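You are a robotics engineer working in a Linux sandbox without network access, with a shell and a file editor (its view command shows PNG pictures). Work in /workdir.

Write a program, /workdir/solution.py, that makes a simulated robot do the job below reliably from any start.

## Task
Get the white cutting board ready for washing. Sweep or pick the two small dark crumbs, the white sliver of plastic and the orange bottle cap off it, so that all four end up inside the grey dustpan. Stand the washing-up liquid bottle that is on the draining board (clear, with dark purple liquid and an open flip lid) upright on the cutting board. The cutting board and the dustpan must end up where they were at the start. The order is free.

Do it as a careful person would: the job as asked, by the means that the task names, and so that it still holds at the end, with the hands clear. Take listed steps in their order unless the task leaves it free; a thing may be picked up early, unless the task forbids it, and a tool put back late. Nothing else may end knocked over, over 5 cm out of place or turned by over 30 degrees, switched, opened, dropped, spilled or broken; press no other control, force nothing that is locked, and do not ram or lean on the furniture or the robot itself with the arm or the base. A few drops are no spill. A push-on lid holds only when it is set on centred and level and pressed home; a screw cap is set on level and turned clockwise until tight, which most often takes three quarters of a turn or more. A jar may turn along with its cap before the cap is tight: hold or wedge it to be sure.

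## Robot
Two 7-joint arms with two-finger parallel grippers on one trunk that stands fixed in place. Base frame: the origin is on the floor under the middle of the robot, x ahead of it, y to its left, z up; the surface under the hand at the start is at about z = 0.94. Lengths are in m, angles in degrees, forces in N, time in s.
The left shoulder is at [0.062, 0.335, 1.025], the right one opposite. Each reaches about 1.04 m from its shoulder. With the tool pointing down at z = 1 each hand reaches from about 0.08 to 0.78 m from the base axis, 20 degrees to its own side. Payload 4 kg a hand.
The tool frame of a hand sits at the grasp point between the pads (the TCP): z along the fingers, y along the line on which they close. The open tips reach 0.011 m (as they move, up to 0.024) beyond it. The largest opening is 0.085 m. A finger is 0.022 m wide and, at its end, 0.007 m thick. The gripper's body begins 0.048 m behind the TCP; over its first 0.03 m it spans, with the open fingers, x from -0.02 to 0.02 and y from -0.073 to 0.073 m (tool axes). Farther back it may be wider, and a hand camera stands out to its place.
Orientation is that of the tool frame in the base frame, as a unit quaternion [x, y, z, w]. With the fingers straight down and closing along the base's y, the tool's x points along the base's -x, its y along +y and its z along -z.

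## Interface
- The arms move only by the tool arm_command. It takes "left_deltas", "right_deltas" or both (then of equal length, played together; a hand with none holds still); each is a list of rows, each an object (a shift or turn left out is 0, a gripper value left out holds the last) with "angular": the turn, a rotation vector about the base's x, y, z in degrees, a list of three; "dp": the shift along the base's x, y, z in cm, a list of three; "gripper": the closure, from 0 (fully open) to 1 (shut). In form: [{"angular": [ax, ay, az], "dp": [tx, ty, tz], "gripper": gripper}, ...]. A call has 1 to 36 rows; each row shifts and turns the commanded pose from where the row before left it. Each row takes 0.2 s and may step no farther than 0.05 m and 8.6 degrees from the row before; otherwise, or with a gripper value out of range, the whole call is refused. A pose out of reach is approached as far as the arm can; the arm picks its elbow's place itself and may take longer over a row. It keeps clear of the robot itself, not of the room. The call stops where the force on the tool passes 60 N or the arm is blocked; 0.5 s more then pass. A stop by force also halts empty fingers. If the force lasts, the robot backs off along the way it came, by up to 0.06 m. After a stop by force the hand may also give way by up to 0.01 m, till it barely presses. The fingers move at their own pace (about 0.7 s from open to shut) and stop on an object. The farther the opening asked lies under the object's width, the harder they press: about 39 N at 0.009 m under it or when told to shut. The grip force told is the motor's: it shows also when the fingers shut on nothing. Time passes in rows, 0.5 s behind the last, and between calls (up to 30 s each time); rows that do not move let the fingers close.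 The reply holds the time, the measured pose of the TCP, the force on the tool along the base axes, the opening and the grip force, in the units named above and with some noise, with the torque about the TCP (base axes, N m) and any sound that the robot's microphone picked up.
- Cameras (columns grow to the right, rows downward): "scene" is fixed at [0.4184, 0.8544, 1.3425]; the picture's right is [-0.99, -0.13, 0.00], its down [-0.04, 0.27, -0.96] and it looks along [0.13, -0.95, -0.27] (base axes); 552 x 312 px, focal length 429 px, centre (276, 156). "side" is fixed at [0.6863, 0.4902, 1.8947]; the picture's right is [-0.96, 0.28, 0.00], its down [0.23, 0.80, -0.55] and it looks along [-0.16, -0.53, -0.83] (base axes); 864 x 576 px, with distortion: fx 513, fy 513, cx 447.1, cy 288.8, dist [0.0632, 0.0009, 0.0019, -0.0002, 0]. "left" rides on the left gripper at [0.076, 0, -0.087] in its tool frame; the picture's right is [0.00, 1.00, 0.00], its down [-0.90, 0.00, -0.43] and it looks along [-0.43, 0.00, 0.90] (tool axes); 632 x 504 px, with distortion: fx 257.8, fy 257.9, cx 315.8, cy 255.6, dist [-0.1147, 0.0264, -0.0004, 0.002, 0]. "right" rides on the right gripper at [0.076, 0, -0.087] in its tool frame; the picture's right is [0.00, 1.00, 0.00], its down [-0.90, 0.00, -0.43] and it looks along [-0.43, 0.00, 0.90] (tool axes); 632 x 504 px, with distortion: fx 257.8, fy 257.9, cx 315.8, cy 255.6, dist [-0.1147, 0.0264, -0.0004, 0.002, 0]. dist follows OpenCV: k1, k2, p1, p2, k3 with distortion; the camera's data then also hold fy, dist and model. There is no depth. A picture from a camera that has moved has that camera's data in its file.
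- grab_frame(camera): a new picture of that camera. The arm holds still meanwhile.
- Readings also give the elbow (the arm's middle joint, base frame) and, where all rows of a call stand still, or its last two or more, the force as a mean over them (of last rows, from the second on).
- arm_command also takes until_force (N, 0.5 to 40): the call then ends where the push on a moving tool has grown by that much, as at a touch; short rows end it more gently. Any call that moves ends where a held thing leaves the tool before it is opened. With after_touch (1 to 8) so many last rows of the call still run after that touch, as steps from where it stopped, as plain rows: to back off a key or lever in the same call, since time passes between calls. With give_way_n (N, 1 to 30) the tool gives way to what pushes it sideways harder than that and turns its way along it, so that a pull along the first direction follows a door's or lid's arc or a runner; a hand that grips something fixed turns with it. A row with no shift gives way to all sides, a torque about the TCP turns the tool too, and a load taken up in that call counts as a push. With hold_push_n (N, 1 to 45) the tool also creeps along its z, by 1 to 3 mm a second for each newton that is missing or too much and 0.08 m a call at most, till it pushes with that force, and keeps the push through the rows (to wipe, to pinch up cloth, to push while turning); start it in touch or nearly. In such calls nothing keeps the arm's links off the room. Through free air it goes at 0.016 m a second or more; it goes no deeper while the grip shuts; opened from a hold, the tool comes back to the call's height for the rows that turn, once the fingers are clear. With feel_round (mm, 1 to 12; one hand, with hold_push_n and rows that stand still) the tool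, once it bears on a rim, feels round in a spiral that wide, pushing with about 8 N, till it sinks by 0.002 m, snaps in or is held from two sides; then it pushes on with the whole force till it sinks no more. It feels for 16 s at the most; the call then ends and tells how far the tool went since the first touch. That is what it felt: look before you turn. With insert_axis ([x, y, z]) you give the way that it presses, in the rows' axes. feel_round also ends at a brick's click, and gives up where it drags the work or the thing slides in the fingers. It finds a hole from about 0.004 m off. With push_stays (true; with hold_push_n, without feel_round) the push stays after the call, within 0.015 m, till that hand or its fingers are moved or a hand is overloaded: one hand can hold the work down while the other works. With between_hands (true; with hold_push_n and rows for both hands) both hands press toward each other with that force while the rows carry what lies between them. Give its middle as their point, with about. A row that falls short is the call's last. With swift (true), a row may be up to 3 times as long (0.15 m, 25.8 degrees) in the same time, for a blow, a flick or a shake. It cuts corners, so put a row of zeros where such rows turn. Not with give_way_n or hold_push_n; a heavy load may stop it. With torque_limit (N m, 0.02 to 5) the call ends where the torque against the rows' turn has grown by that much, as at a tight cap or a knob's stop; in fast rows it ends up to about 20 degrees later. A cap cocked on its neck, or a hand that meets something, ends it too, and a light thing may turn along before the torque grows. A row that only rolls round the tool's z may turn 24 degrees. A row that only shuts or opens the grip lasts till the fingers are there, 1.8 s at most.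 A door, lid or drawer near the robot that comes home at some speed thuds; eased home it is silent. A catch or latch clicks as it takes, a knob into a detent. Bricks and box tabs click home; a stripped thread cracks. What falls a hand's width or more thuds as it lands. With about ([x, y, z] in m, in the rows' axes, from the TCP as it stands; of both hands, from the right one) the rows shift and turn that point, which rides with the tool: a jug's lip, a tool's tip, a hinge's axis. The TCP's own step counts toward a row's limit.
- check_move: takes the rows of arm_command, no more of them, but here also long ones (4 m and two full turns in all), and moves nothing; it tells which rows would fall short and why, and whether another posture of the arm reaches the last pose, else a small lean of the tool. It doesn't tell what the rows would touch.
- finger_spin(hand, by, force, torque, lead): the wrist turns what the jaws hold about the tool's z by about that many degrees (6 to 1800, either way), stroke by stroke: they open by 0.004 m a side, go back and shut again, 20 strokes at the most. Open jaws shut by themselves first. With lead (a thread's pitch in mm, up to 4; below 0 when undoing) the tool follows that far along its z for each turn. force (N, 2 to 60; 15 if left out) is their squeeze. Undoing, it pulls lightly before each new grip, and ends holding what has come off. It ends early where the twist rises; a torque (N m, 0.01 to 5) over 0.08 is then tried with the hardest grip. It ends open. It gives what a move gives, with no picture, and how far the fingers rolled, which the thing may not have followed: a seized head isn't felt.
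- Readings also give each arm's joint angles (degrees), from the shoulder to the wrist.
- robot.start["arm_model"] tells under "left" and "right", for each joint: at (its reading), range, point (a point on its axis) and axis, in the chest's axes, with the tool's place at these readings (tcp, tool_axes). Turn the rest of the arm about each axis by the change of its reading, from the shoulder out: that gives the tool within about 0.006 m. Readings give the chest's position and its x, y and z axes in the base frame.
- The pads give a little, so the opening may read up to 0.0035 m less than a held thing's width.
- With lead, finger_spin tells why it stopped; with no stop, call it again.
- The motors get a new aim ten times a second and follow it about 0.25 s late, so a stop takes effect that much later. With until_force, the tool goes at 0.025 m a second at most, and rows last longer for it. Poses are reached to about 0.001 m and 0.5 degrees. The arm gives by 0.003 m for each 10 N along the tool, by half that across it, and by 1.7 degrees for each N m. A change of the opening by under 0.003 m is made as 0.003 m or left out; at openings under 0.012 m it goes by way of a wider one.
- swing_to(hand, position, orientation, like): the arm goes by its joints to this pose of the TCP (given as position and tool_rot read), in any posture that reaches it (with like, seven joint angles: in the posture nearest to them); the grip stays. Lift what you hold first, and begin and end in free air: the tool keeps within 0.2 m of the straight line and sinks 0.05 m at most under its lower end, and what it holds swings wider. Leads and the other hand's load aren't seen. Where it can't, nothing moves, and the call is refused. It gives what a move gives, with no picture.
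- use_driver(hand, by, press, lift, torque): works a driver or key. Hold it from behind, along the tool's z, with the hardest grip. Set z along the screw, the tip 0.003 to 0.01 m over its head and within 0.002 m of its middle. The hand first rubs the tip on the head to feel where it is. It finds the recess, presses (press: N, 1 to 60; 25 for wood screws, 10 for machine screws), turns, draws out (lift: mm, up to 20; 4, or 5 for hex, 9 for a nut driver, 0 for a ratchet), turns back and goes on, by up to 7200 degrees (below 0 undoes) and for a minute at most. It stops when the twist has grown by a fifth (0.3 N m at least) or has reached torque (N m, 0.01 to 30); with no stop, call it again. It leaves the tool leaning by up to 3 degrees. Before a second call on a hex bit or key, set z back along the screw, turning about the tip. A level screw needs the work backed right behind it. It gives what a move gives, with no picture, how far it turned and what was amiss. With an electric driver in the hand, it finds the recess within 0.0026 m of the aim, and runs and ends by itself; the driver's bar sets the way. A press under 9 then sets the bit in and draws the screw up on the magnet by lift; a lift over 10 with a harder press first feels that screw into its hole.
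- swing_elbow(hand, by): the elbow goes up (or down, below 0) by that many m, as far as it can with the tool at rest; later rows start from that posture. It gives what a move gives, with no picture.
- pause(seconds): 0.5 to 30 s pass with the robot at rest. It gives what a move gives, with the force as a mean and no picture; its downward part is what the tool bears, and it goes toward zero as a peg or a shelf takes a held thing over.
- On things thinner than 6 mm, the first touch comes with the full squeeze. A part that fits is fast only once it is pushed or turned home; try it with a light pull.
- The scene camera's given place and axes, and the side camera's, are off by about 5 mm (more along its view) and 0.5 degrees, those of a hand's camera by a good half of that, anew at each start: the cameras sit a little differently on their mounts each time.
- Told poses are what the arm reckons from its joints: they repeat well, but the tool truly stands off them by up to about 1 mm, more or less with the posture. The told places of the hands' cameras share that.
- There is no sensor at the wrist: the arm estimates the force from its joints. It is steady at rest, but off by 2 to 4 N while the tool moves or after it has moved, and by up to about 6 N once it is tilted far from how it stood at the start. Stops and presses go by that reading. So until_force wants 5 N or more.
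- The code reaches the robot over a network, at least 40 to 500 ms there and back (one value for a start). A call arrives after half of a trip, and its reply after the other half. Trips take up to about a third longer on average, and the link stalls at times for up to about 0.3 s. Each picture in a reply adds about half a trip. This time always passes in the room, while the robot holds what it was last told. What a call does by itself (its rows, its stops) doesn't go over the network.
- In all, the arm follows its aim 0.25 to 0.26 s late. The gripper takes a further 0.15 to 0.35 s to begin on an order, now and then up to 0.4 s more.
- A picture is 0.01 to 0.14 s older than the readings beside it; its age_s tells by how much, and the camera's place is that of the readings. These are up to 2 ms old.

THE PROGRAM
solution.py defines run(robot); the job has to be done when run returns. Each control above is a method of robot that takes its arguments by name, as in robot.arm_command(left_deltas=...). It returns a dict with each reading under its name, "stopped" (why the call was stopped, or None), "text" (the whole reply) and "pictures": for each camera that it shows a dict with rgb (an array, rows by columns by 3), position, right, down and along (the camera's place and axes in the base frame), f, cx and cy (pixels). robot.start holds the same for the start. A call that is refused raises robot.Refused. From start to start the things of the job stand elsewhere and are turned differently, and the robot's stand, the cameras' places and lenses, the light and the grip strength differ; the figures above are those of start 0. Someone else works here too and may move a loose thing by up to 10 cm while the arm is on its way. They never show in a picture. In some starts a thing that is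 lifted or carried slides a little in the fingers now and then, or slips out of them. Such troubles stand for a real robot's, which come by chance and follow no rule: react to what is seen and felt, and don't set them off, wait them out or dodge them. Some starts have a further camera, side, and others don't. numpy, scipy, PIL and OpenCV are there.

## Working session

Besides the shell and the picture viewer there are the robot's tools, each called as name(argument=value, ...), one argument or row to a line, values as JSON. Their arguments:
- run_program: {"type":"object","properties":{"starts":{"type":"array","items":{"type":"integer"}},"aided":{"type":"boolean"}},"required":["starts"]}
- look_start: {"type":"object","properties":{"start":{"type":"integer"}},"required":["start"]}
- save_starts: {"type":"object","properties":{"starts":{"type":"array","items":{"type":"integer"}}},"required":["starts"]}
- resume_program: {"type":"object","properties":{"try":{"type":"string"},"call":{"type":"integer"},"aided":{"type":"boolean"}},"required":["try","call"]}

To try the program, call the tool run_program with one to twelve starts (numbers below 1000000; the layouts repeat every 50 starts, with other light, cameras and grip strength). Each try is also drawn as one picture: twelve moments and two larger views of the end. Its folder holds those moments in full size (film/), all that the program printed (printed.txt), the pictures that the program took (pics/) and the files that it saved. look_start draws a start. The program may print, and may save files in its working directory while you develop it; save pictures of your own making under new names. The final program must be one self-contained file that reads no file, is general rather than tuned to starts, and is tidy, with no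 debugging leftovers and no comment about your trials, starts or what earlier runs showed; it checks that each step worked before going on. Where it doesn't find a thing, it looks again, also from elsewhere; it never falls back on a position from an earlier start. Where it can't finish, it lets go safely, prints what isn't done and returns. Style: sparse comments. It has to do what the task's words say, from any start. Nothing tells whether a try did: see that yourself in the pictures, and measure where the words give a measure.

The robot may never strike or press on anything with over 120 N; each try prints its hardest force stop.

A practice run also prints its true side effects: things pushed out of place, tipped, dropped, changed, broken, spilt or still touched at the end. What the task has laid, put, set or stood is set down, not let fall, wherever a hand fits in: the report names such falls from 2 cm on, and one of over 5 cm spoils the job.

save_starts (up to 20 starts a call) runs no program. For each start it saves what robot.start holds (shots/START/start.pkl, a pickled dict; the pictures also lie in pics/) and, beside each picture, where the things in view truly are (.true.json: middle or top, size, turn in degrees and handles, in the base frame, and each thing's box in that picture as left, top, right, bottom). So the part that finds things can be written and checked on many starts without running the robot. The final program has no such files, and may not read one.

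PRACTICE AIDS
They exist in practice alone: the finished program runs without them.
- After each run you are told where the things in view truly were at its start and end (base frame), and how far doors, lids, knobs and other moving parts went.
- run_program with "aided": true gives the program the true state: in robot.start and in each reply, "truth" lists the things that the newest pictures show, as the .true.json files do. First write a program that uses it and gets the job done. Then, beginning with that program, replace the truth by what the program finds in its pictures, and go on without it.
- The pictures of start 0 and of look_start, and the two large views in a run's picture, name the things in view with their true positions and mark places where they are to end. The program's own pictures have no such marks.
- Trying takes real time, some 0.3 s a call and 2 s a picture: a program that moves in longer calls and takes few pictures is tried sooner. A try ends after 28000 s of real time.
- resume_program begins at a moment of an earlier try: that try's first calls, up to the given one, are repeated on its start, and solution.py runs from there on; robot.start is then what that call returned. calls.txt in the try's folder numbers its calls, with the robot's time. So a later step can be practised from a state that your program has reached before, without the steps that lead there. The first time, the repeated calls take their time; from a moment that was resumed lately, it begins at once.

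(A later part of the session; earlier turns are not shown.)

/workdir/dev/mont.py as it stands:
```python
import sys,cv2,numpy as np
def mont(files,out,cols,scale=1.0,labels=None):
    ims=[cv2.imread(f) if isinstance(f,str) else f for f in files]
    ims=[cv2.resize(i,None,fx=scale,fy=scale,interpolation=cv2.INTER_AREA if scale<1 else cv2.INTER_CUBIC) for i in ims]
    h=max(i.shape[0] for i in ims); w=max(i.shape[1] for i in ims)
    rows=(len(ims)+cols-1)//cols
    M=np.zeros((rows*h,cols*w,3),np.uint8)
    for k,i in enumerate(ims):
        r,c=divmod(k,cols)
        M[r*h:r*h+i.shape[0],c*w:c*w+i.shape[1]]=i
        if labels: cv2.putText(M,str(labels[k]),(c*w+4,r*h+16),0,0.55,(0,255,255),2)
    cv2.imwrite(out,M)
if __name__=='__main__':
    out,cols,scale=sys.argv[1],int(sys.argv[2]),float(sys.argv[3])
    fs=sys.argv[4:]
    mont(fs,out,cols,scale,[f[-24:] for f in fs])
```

View /workdir/dev/m1.png

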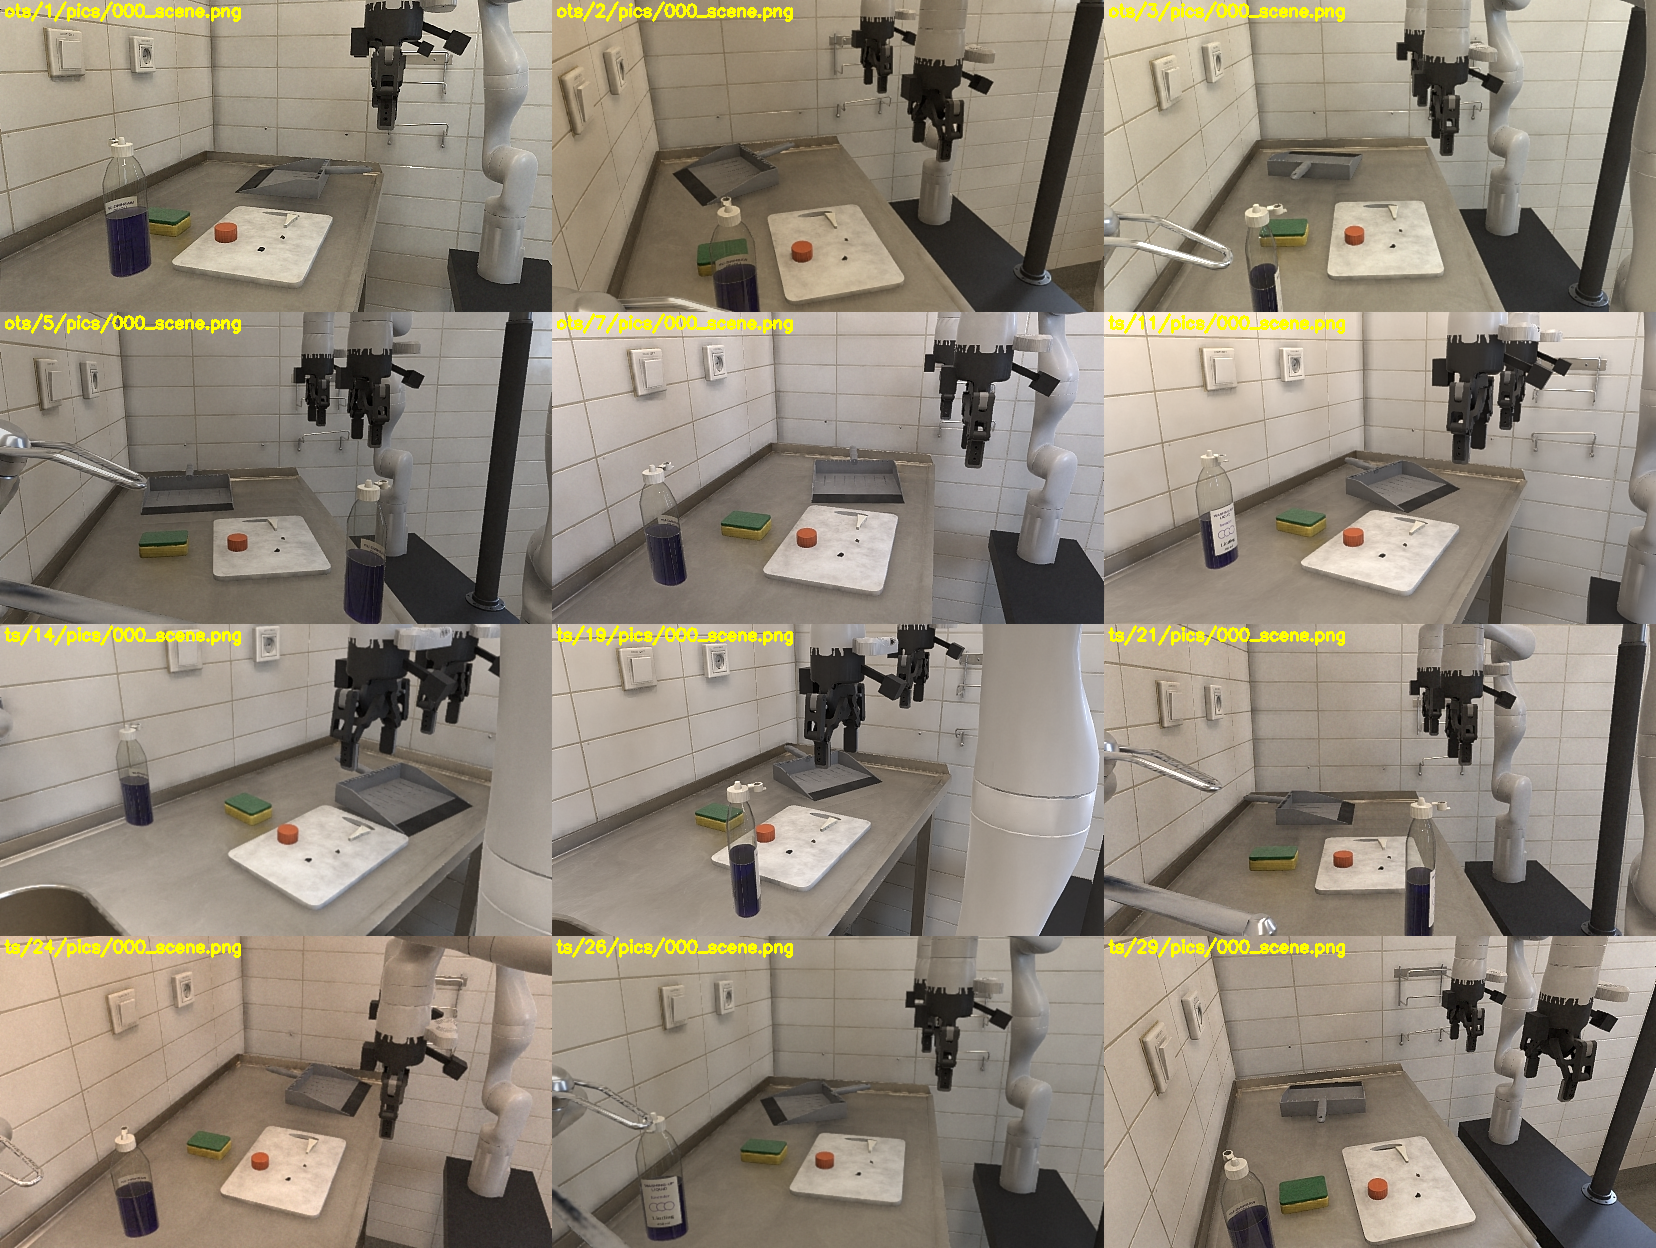

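View /workdir/dev/m2.png

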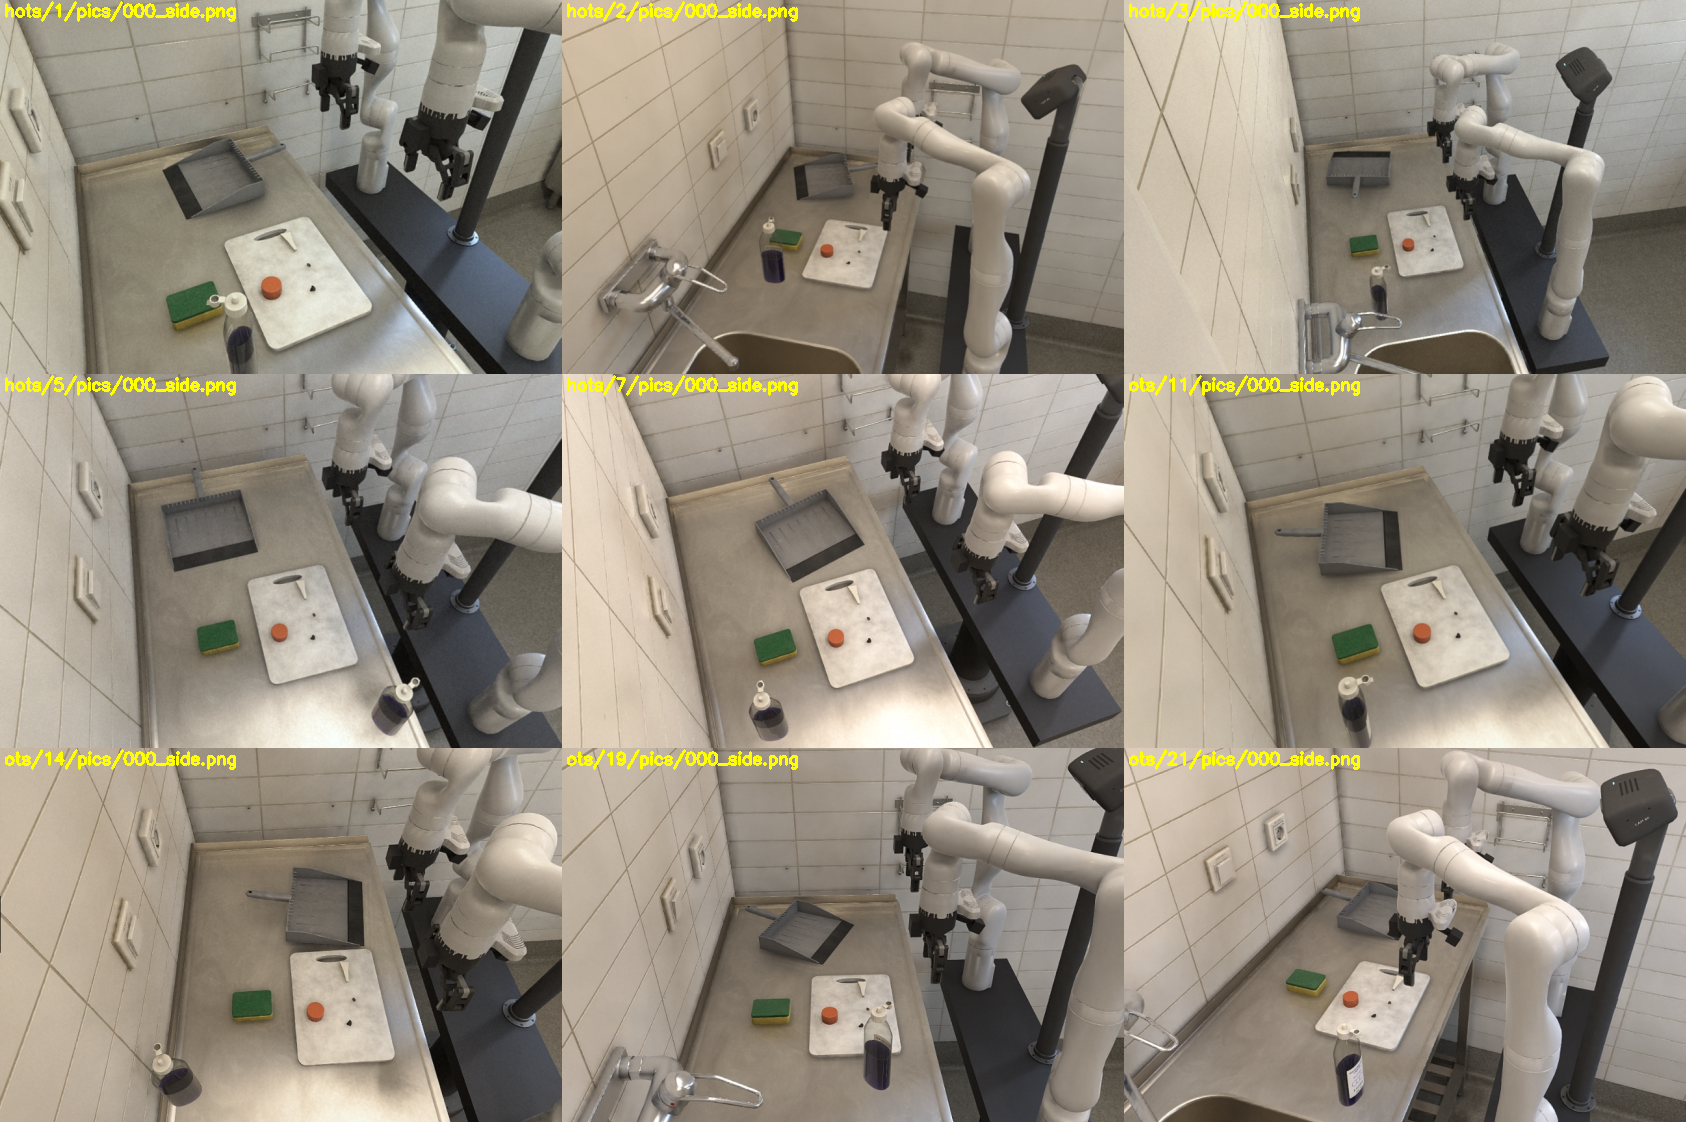

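View /workdir/dev/m3.png

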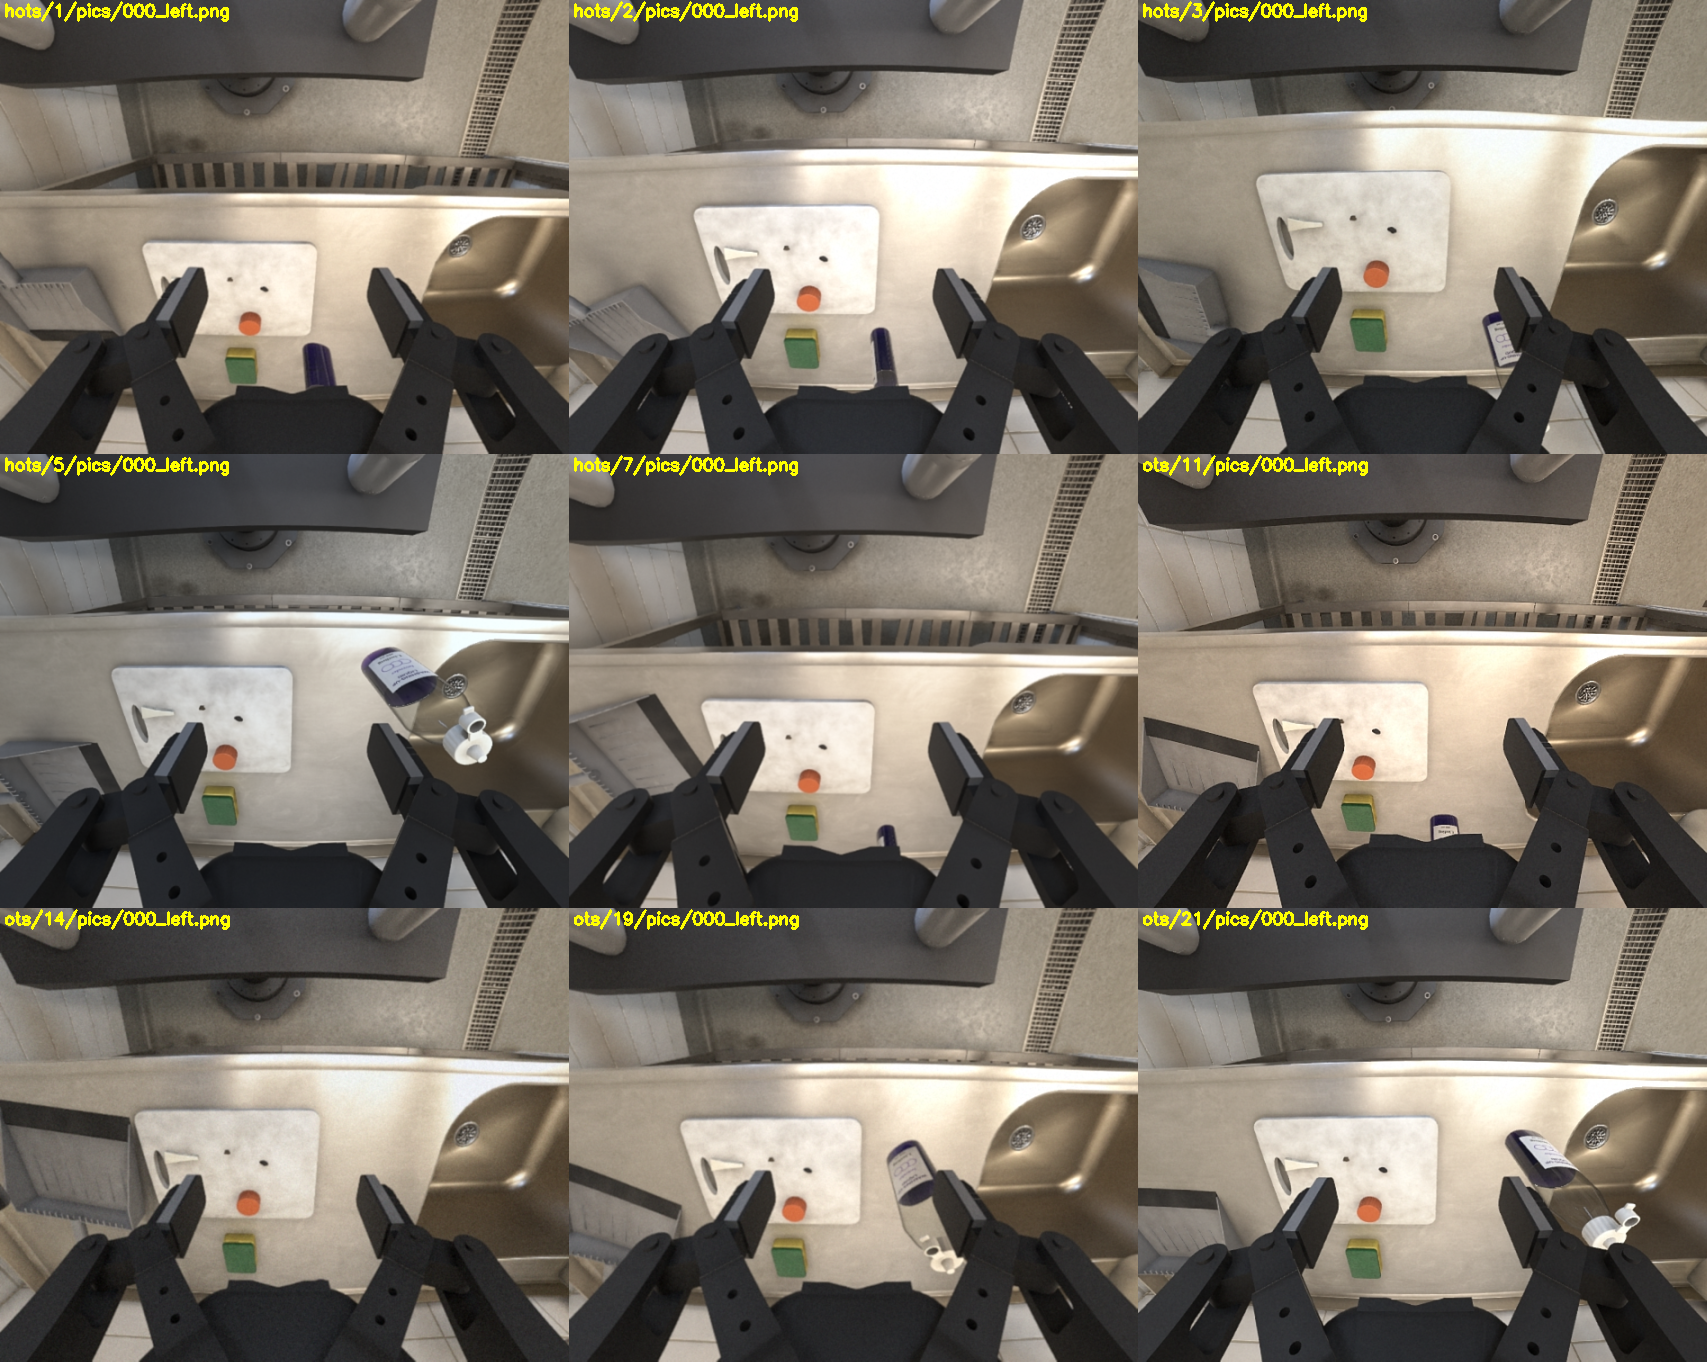

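```bash
cd /workdir; cat > dev/lib0.py <<'E'
import numpy as np, cv2, time, pickle
from scipy.spatial.transform import Rotation as Rot

def tool(az, tilt, flip=False):
    # az: heading of the lean (deg), tilt from straight down
    R = Rot.from_euler('z', az, degrees=True) * Rot.from_euler('y', -tilt, degrees=True) * Rot.from_quat([0,1,0,0])
    if flip: R = R * Rot.from_euler('z', 180, degrees=True)
    return R

class Bot:
    def __init__(s, robot):
        s.r = robot; s.last = robot.start; s.log=[]
    def call(s, name, **k):
        t=time.time()
        o = getattr(s.r, name)(**k)
        if 'left_position' in o: s.last = o
        if o.get('stopped'): print('STOP', name, o['stopped'])
        return o
    def pose(s, h):
        return np.array(s.last[h+'_position']), Rot.from_quat(s.last[h+'_tool_rot'])
    def rows(s, h, p, R=None, g=None, step=0.04, turn=8):
        p0, R0 = s.pose(h)
        d = np.array(p) - p0
        w = np.zeros(3) if R is None else (R*R0.inv()).as_rotvec(degrees=True)
        n = int(max(1, np.ceil(np.linalg.norm(d)/step), np.ceil(np.linalg.norm(w)/turn)))
        row = {'dp': (d/n*100).tolist(), 'angular': (w/n).tolist()}
        if g is not None: row['gripper'] = g
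        return [dict(row) for _ in range(n)]
    def move(s, h, p, R=None, g=None, step=0.04, **k):
        rows = s.rows(h,p,R,g,step)
        for i in range(0,len(rows),36):
            o = s.call('arm_command', **{h+'_deltas': rows[i:i+36]}, **k)
        print(h, 'to', np.round(p,4), 'at', o[h+'_position'], 'err', None if R is None else round((R*s.pose(h)[1].inv()).magnitude()*57.3,1), o[h+'_joint angles'], 'w', o[h+'_width'], 'F', o[h+'_ft_force'], 't', o['clock'])
        return o
    def grip(s,h,g):
        o = s.call('arm_command', **{h+'_deltas': [{'gripper':g}]})
        print('grip',g,o[h+'_width'],o[h+'_grip_force'],o[h+'_ft_force'],o['clock'])
        return o
    def snap(s, cam):
        return s.call('grab_frame', camera=cam)
def thing(o,name):
    return [t for t in o['truth'] if t['name']==name]
E
cat dev/lib0.py > solution.py; cat >> solution.py <<'E'

def run(robot):
    b=Bot(robot)
    print(type(robot.start['truth']), robot.start['truth'])
    print([a for a in dir(robot) if not a.startswith('_')])
    o=b.move('left',[0.45,0.3,1.3],tool(0,0))
    print(o['text']); print(list(o.keys()), list(o['pictures']))
    o=b.snap('left'); print(o['text']); print(list(o.keys()), list(o['pictures']))
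    o=b.call('check_move',right_deltas=[{'dp':[60,0,0]}]); print(o)
    o=b.call('check_move',right_deltas=[{'dp':[10,0,0]}]); print(o)
    o=b.move('right',[0.45,-0.33,1.25],tool(0,0)); b.snap('right')
    o=b.move('right',[0.50,-0.33,1.15],tool(0,0)); b.snap('right')
    o=b.move('right',[0.54,-0.35,1.06],tool(0,0)); b.snap('right')
    o=b.move('right',[0.47,0.02,1.10],tool(0,0)); b.snap('right')
    o=b.move('right',[0.43,0.06,1.00],tool(0,0),g=0.6); b.snap('right')
    o=b.move('right',[0.42,-0.05,1.00],tool(0,0)); b.snap('right')
    o=b.move('right',[0.40,-0.2,1.2],tool(0,0),g=0)
    o=b.move('left',[0.62,0.3,1.25],tool(0,30)); b.snap('left')
    o=b.move('left',[0.70,0.3,1.21],tool(0,45)); b.snap('left')
    o=b.move('left',[0.62,0.3,1.12],tool(0,80)); b.snap('left'); b.snap('scene'); b.snap('side')
E
```

```text
(no output)
```

run_program(
  starts=[0],
  aided=true,
)

```text
start 0: the program ran to its end; ended at 23 s after 25 calls; force stops 0; side effects: none; picture: runs/003_start0/film.png
truly, at the start (base frame, m): crumb middle [0.432, 0.09, 0.954], turned -90.0 degrees; dustpan middle [0.544, -0.342, 0.972], turned -38.0 degrees; crumb middle [0.411, 0.03, 0.954], turned -90.0 degrees; plastic scrap middle [0.419, -0.05, 0.955], turned -90.0 degrees; plant feed bottle cap middle [0.51, 0.06, 0.963], turned -90.0 degrees; washing-up liquid bottle middle [0.76, 0.306, 1.041], turned -161.0 degrees; plastic board middle [0.45, 0.03, 0.945], turned -90.0 degrees; sponge middle [0.66, 0.03, 0.956]; washing-up liquid bottle cap middle [0.76, 0.306, 1.143], turned -161.0 degrees; washing-up liquid bottle flip lid middle [0.751, 0.333, 1.146], turned to 176.0 degrees (shut 0.0, open 185.0)
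truly, at the end (base frame, m): crumb middle [0.432, 0.09, 0.954], turned -90.0 degrees; dustpan middle [0.544, -0.342, 0.972], turned -38.0 degrees; crumb middle [0.411, 0.03, 0.954], turned -90.0 degrees; plastic scrap middle [0.419, -0.05, 0.955], turned -90.0 degrees; plant feed bottle cap middle [0.51, 0.06, 0.963], turned -90.0 degrees; washing-up liquid bottle middle [0.76, 0.306, 1.041], turned -161.0 degrees; plastic board middle [0.45, 0.03, 0.945], turned -90.0 degrees; washing-up liquid bottle flip lid middle [0.751, 0.333, 1.146], turned to 176.0 degrees (shut 0.0, open 185.0); washing-up liquid bottle cap middle [0.76, 0.306, 1.143], turned -161.0 degrees; tap lever middle [0.699, 0.514, 1.25], turned to -0.0 degrees (shut 0.0, open 26.0); tap temperature swivel middle [0.727, 0.514, 1.245], turned to 0.0 degrees (shut -45.0, open 45.0); tap spout middle [0.669, 0.571, 1.138], turned to -27.8 degrees (shut -75.0, open 75.0); sponge middle [0.66, 0.03, 0.956]; kitchen light switch middle [0.835, 0.041, 1.281], turned to 5.0 degrees (shut -5.0, open 5.0)
truly, parts that move: washing-up liquid bottle flip lid turns from 0 (shut) to 185 (open) degrees: 176 at the start, 176 to 176 on the way, 176 at the end; tap lever turns from 0 (shut) to 26 (open) degrees: -0 at the start, -0 to -0 on the way, -0 at the end; tap temperature swivel turns from -45 (shut) to 45 (open) degrees: 0 at the start, 0 to 0 on the way, 0 at the end; tap spout turns from -75 (shut) to 75 (open) degrees: -27.8 at the start, -27.8 to -27.8 on the way, -27.8 at the end; kitchen light switch turns from -5 (shut) to 5 (open) degrees: 5 at the start, 5 to 5 on the way, 5 at the end
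s', 'axis': [-0.94, -0.33, 0.0], 'pivot': [0.755, 0.32, 1.149], 'now': 176.0, 'shut_open': [0.0, 185.0]}, {'name': 'washing-up liquid bottle cap', 'centre': [0.76, 0.306, 1.143], 'size': [0.032, 0.032, 0.027], 'yaw': -161.0, 'tilt': 0, 'foot_top_z': [1.13, 1.157]}, {'name': 'tap lever', 'centre': [0.699, 0.514, 1.25], 'handles': [[0.618, 0.514, 1.218]], 'moves': 'turns', 'axis': [0.0, 1.0, 0.0], 'pivot': [0.724, 0.514, 1.25], 'now': -0.0, 'shut_open': [0.0, 26.0]}, {'name': 'tap temperature swivel', 'centre': [0.727, 0.514, 1.245], 'handles': [[0.63, 0.514, 1.224]], 'moves': 'turns', 'axis': [0.55, 0.0, -0.84], 'pivot': [0.73, 0.514, 1.24], 'now': 0.0, 'shut_open': [-45.0, 45.0]}, {'name': 'tap spout', 'centre': [0.669, 0.571, 1.138], 'handles': [[0.612, 0.601, 1.137]], 'moves': 'turns', 'axis': [0.0, 0.0, 1.0], 'pivot': [0.762, 0.522, 1.137], 'now': -27.8, 'shut_open': [-75.0, 75.0]}, {'name': 'sponge', 'centre': [0.66, 0.03, 0.956], 'corners': [[0.705, 0.0, 0.969], [0.705, 0.06, 0.943], [0.615, 0.06, 0.943], [0.615, 0.0, 0.943]], 'top_z': 0.972}], 'pictures': {}}
right to [ 0.45 -0.33  1.25] at [0.4497, -0.3307, 1.2503] err 0.2 [-13.4, 15.3, -21.2, 51.6, 5.9, 114.0, 175.3] w 0.0851 F [-0.3, 0.3, 0.2] t 4.0
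right to [ 0.5  -0.33  1.15] at [0.5, -0.3292, 1.1494] err 0.2 [-13.5, 19.1, -21.1, 65.7, 6.8, 96.5, 174.2] w 0.0851 F [0.3, -2.3, 1.3] t 5.2
right to [ 0.54 -0.35  1.06] at [0.5404, -0.3505, 1.0601] err 0.4 [-15.2, 25.2, -20.5, 73.2, 8.6, 83.0, 175.8] w 0.0851 F [0.2, -0.1, 0.6] t 6.5
right to [0.47 0.02 1.1 ] at [0.47, 0.0207, 1.1002] err 0.5 [29.3, 35.0, -25.7, 50.7, 14.6, 97.1, 131.1] w 0.0851 F [-0.5, -0.9, 1.5] t 9.2
right to [0.43 0.06 1.  ] at [0.4296, 0.0596, 1.0007] err 0.3 [32.5, 35.6, -26.3, 68.8, 15.3, 78.7, 122.6] w 0.0339 F [-0.5, -1.2, 0.8] t 10.4
right to [ 0.42 -0.05  1.  ] at [0.4202, -0.0503, 0.9994] err 0.1 [20.0, 24.8, -26.5, 86.4, 11.3, 71.5, 132.1] w 0.0339 F [0.3, -0.4, 1.1] t 11.7
right to [ 0.4 -0.2  1.2] at [0.3995, -0.2004, 1.201] err 0.4 [1.4, 8.8, -24.4, 69.2, 3.8, 102.4, 155.3] w 0.0851 F [0.4, -0.1, 0.1] t 13.7
left to [0.62 0.3  1.25] at [0.6204, 0.3013, 1.2497] err 0.1 [1.5, 14.5, -3.6, 59.7, 3.4, 75.9, 175.2] w 0.0851 F [-0.3, 1.5, 1.2] t 15.6
left to [0.7  0.3  1.21] at [0.6998, 0.2995, 1.2103] err 0.3 [1.1, 14.9, -3.9, 75.8, 5.6, 44.4, 173.3] w 0.0851 F [0.1, 1.2, 1.2] t 17.0
left to [0.62 0.3  1.12] at [0.6187, 0.3, 1.1193] err 0.2 [-47.6, 60.0, -100.7, 133.9, 142.2, 83.7, 77.7] w 0.0851 F [-1.4, 0.2, 1.4] t 22.8
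```

```bash
cd /workdir; ls runs/003_start0 runs/003_start0/pics; cut -c1-700 runs/003_start0/printed.txt | sed -n 2,36p; python3 dev/mont.py dev/m1.png 3 0.9 $(ls runs/003_start0/pics/*{left,right}.png | grep -v 000_ | sort)
```

```text
runs/003_start0:
calls.txt
film
film.png
pics
printed.txt
solution.py

runs/003_start0/pics:
000_left.json
000_left.png
000_right.json
000_right.png
000_scene.json
000_scene.png
000_side.json
000_side.png
002_left.json
002_left.png
006_right.json
006_right.png
009_right.json
009_right.png
011_right.json
011_right.png
013_right.json
013_right.png
016_right.json
016_right.png
018_right.json
018_right.png
022_left.json
022_left.png
024_left.json
024_left.png
027_left.json
027_left.png
028_scene.json
028_scene.png
029_side.json
029_side.png
['Refused', 'start']
left to [0.45 0.3  1.3 ] at [0.424, 0.2618, 1.2721] err 0.2 [11.0, 12.7, 1.1, 49.6, -0.4, 117.8, 169.9] w 0.0851 F [-2.3, 1.2, 0.8] t 1.6
clock: 1.6
left_position: [0.424, 0.2618, 1.2721]
left_tool_rot: [0.0, 1.0, -0.001, -0.001]
left_ft_force: [-2.3, 1.2, 0.8]
left_moment: [-0.2, -0.28, -0.01]
left_width: 0.0851
left_grip_force: 0.0
left_joint angles: [11.0, 12.7, 1.1, 49.6, -0.4, 117.8, 169.9]
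left_elbow: [0.1521, 0.318, 1.4348]
left hand out of reach, approached as far as the arm can: row 5 (row 5: joint 6 at its end (1 is at the shoulder); short by 0.019 m and 0.0 degrees)
right_position: [0.3497, -0.1393, 1.1947]
right_tool_rot: [0.001, 1.0, 0.0, 0.001]
right_ft_force: [-0.5, -0.9, 0.7]
right_moment: [0.11, -0.07, -0.01]
right_width: 0.0851
right_grip_force: 0.0
right_joint angles: [32.8, 5.2, -0.4, 73.7, 0.0, 101.0, 146.7]
right_elbow: [0.0951, -0.3141, 1.4439]
left joints allow a turn about the tool's z of: [10.0, -350.0]
chest position: [0.0002, 0.0001, 1.0247]
chest axes: [[1.0, 0.0, 0.0], [0.0, 1.0, 0.0], [0.0, 0.0, 1.0]]
['stopped', 'text', 'clock', 'left_position', 'left_tool_rot', 'left_ft_force', 'left_moment', 'left_width', 'left_grip_force', 'left_joint angles', 'left_elbow', 'left hand out of reach, approached as far as the arm can', 'right_position', 'right_tool_rot', 'right_ft_force', 'right_moment', 'right_width', 'right_grip_force', 'right_joint angles', 'right_elbow', "left joints allow a turn about the tool's z of", 'chest position', 'chest axes', 'truth', 'pictures'] []
taken
['stopped', 'text', 'taken', 'truth', 'pictures'] ['left']
{'stopped': None, 'text': 'right hand would fall short: row 1 (row 1: joint 6 at its end (1 is at the shoulder); short by 0.387 m and 0.0 degrees; no clear posture reaches the last pose from here)', 'right hand would fall short': 'row 1 (row 1: joint 6 at its end (1 is at the shoulder); short by 0.387 m and 0.0 degrees; no clear posture reaches the last pose from here)', 'truth': [{'name': 'crumb', 'centre': [0.432, 0.09, 0.954], 'size': [0.017, 0.014, 0.008], 'yaw': -90.0, 'tilt': 5, 'foot_top_z': [0.95, 0.959]}, {'name': 'dustpan', 'centre': [0.544, -0.342, 0.972], 'size': [0.343, 0.245, 0.064], 'yaw': -38.0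, 'tilt': 0, 'foot_top_z': [0.94, 1.004], 'handles': [[0.45, -0.269, 0.989]]}, {'na
{'stopped': None, 'text': 'every row is in reach', 'every row is in reach': '', 'truth': [{'name': 'crumb', 'centre': [0.432, 0.09, 0.954], 'size': [0.017, 0.014, 0.008], 'yaw': -90.0, 'tilt': 5, 'foot_top_z': [0.95, 0.959]}, {'name': 'dustpan', 'centre': [0.544, -0.342, 0.972], 'size': [0.343, 0.245, 0.064], 'yaw': -38.0, 'tilt': 0, 'foot_top_z': [0.94, 1.004], 'handles': [[0.45, -0.269, 0.989]]}, {'name': 'crumb', 'centre': [0.411, 0.03, 0.954], 'size': [0.012, 0.01, 0.005], 'yaw': -90.0, 'tilt': 2, 'foot_top_z': [0.951, 0.957]}, {'name': 'plastic scrap', 'centre': [0.419, -0.05, 0.955], 'size': [0.061, 0.025, 0.009], 'yaw': -90.0, 'tilt': 0, 'foot_top_z': [0.951, 0.96]}, {'name': 'plant f
right to [ 0.45 -0.33  1.25] at [0.4497, -0.3307, 1.2503] err 0.2 [-13.4, 15.3, -21.2, 51.6, 5.9, 114.0, 175.3] w 0.0851 F [-0.3, 0.3, 0.2] t 4.0
right to [ 0.5  -0.33  1.15] at [0.5, -0.3292, 1.1494] err 0.2 [-13.5, 19.1, -21.1, 65.7, 6.8, 96.5, 174.2] w 0.0851 F [0.3, -2.3, 1.3] t 5.2
right to [ 0.54 -0.35  1.06] at [0.5404, -0.3505, 1.0601] err 0.4 [-15.2, 25.2, -20.5, 73.2, 8.6, 83.0, 175.8] w 0.0851 F [0.2, -0.1, 0.6] t 6.5
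right to [0.47 0.02 1.1 ] at [0.47, 0.0207, 1.1002] err 0.5 [29.3, 35.0, -25.7, 50.7, 14.6, 97.1, 131.1] w 0.0851 F [-0.5, -0.9, 1.5] t 9.2
right to [0.43 0.06 1.  ] at [0.4296, 0.0596, 1.0007] err 0.3 [32.5, 35.6, -26.3, 68.8, 15.3, 78.7, 122.6] w 0.0339 F [-0.5, -1.2, 0.8] t 10.4
right to [ 0.42 -0.05  1.  ] at [0.4202, -0.0503, 0.9994] err 0.1 [20.0, 24.8, -26.5, 86.4, 11.3, 71.5, 132.1] w 0.0339 F [0.3, -0.4, 1.1] t 11.7
right to [ 0.4 -0.2  1.2] at [0.3995, -0.2004, 1.201] err 0.4 [1.4, 8.8, -24.4, 69.2, 3.8, 102.4, 155.3] w 0.0851 F [0.4, -0.1, 0.1] t 13.7
```

View /workdir/dev/m1.png

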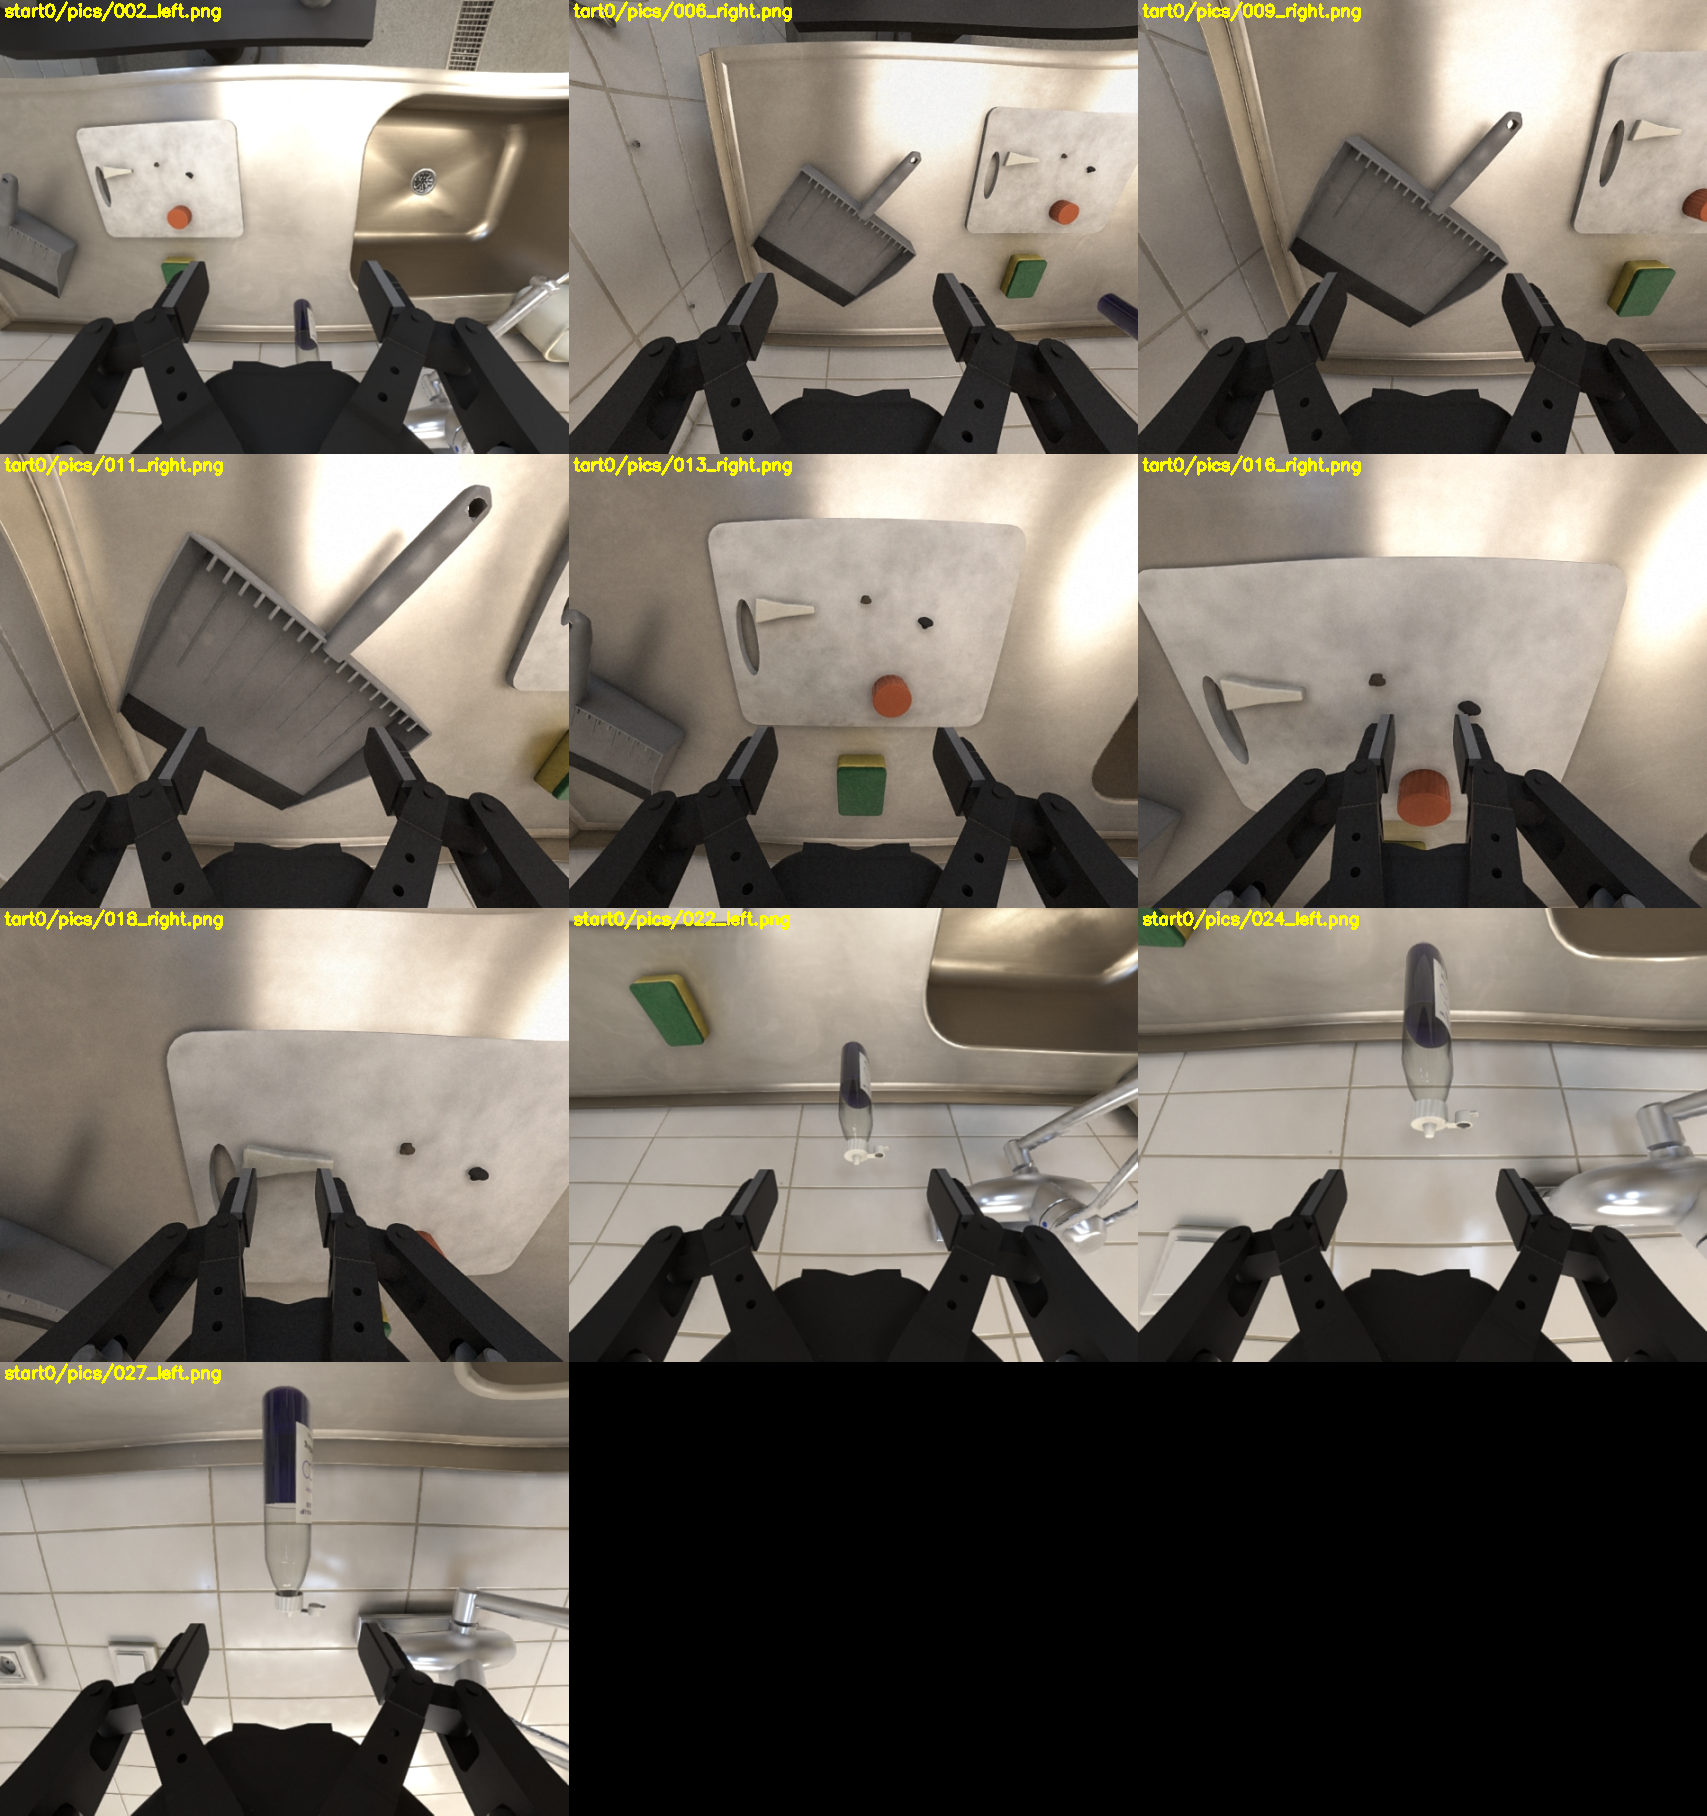

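```bash
cd /workdir; cat runs/003_start0/calls.txt | cut -c1-200 | tail -8; python3 - <<'E'
import cv2,sys
sys.path.insert(0,'dev')
from mont import mont
d='runs/003_start0/pics/'
a=cv2.resize(cv2.imread(d+'027_left.png')[10:310,220:440],None,fx=2,fy=2,interpolation=cv2.INTER_CUBIC)[::-1,::-1]
b=cv2.resize(cv2.imread(d+'024_left.png')[10:310,220:440],None,fx=2,fy=2,interpolation=cv2.INTER_CUBIC)[::-1,::-1]
import numpy as np
c=cv2.imread(d+'029_side.png'); c=cv2.resize(c,(900,600))
cv2.imwrite('dev/m1.png',np.hstack([a,b,c]))
E
```

```text
18 15.6 s arm_command
19 15.6 s grab_frame
20 17.0 s arm_command
21 17.1 s grab_frame
22 22.8 s arm_command
23 22.8 s grab_frame
24 22.9 s grab_frame
25 23.0 s grab_frame
```

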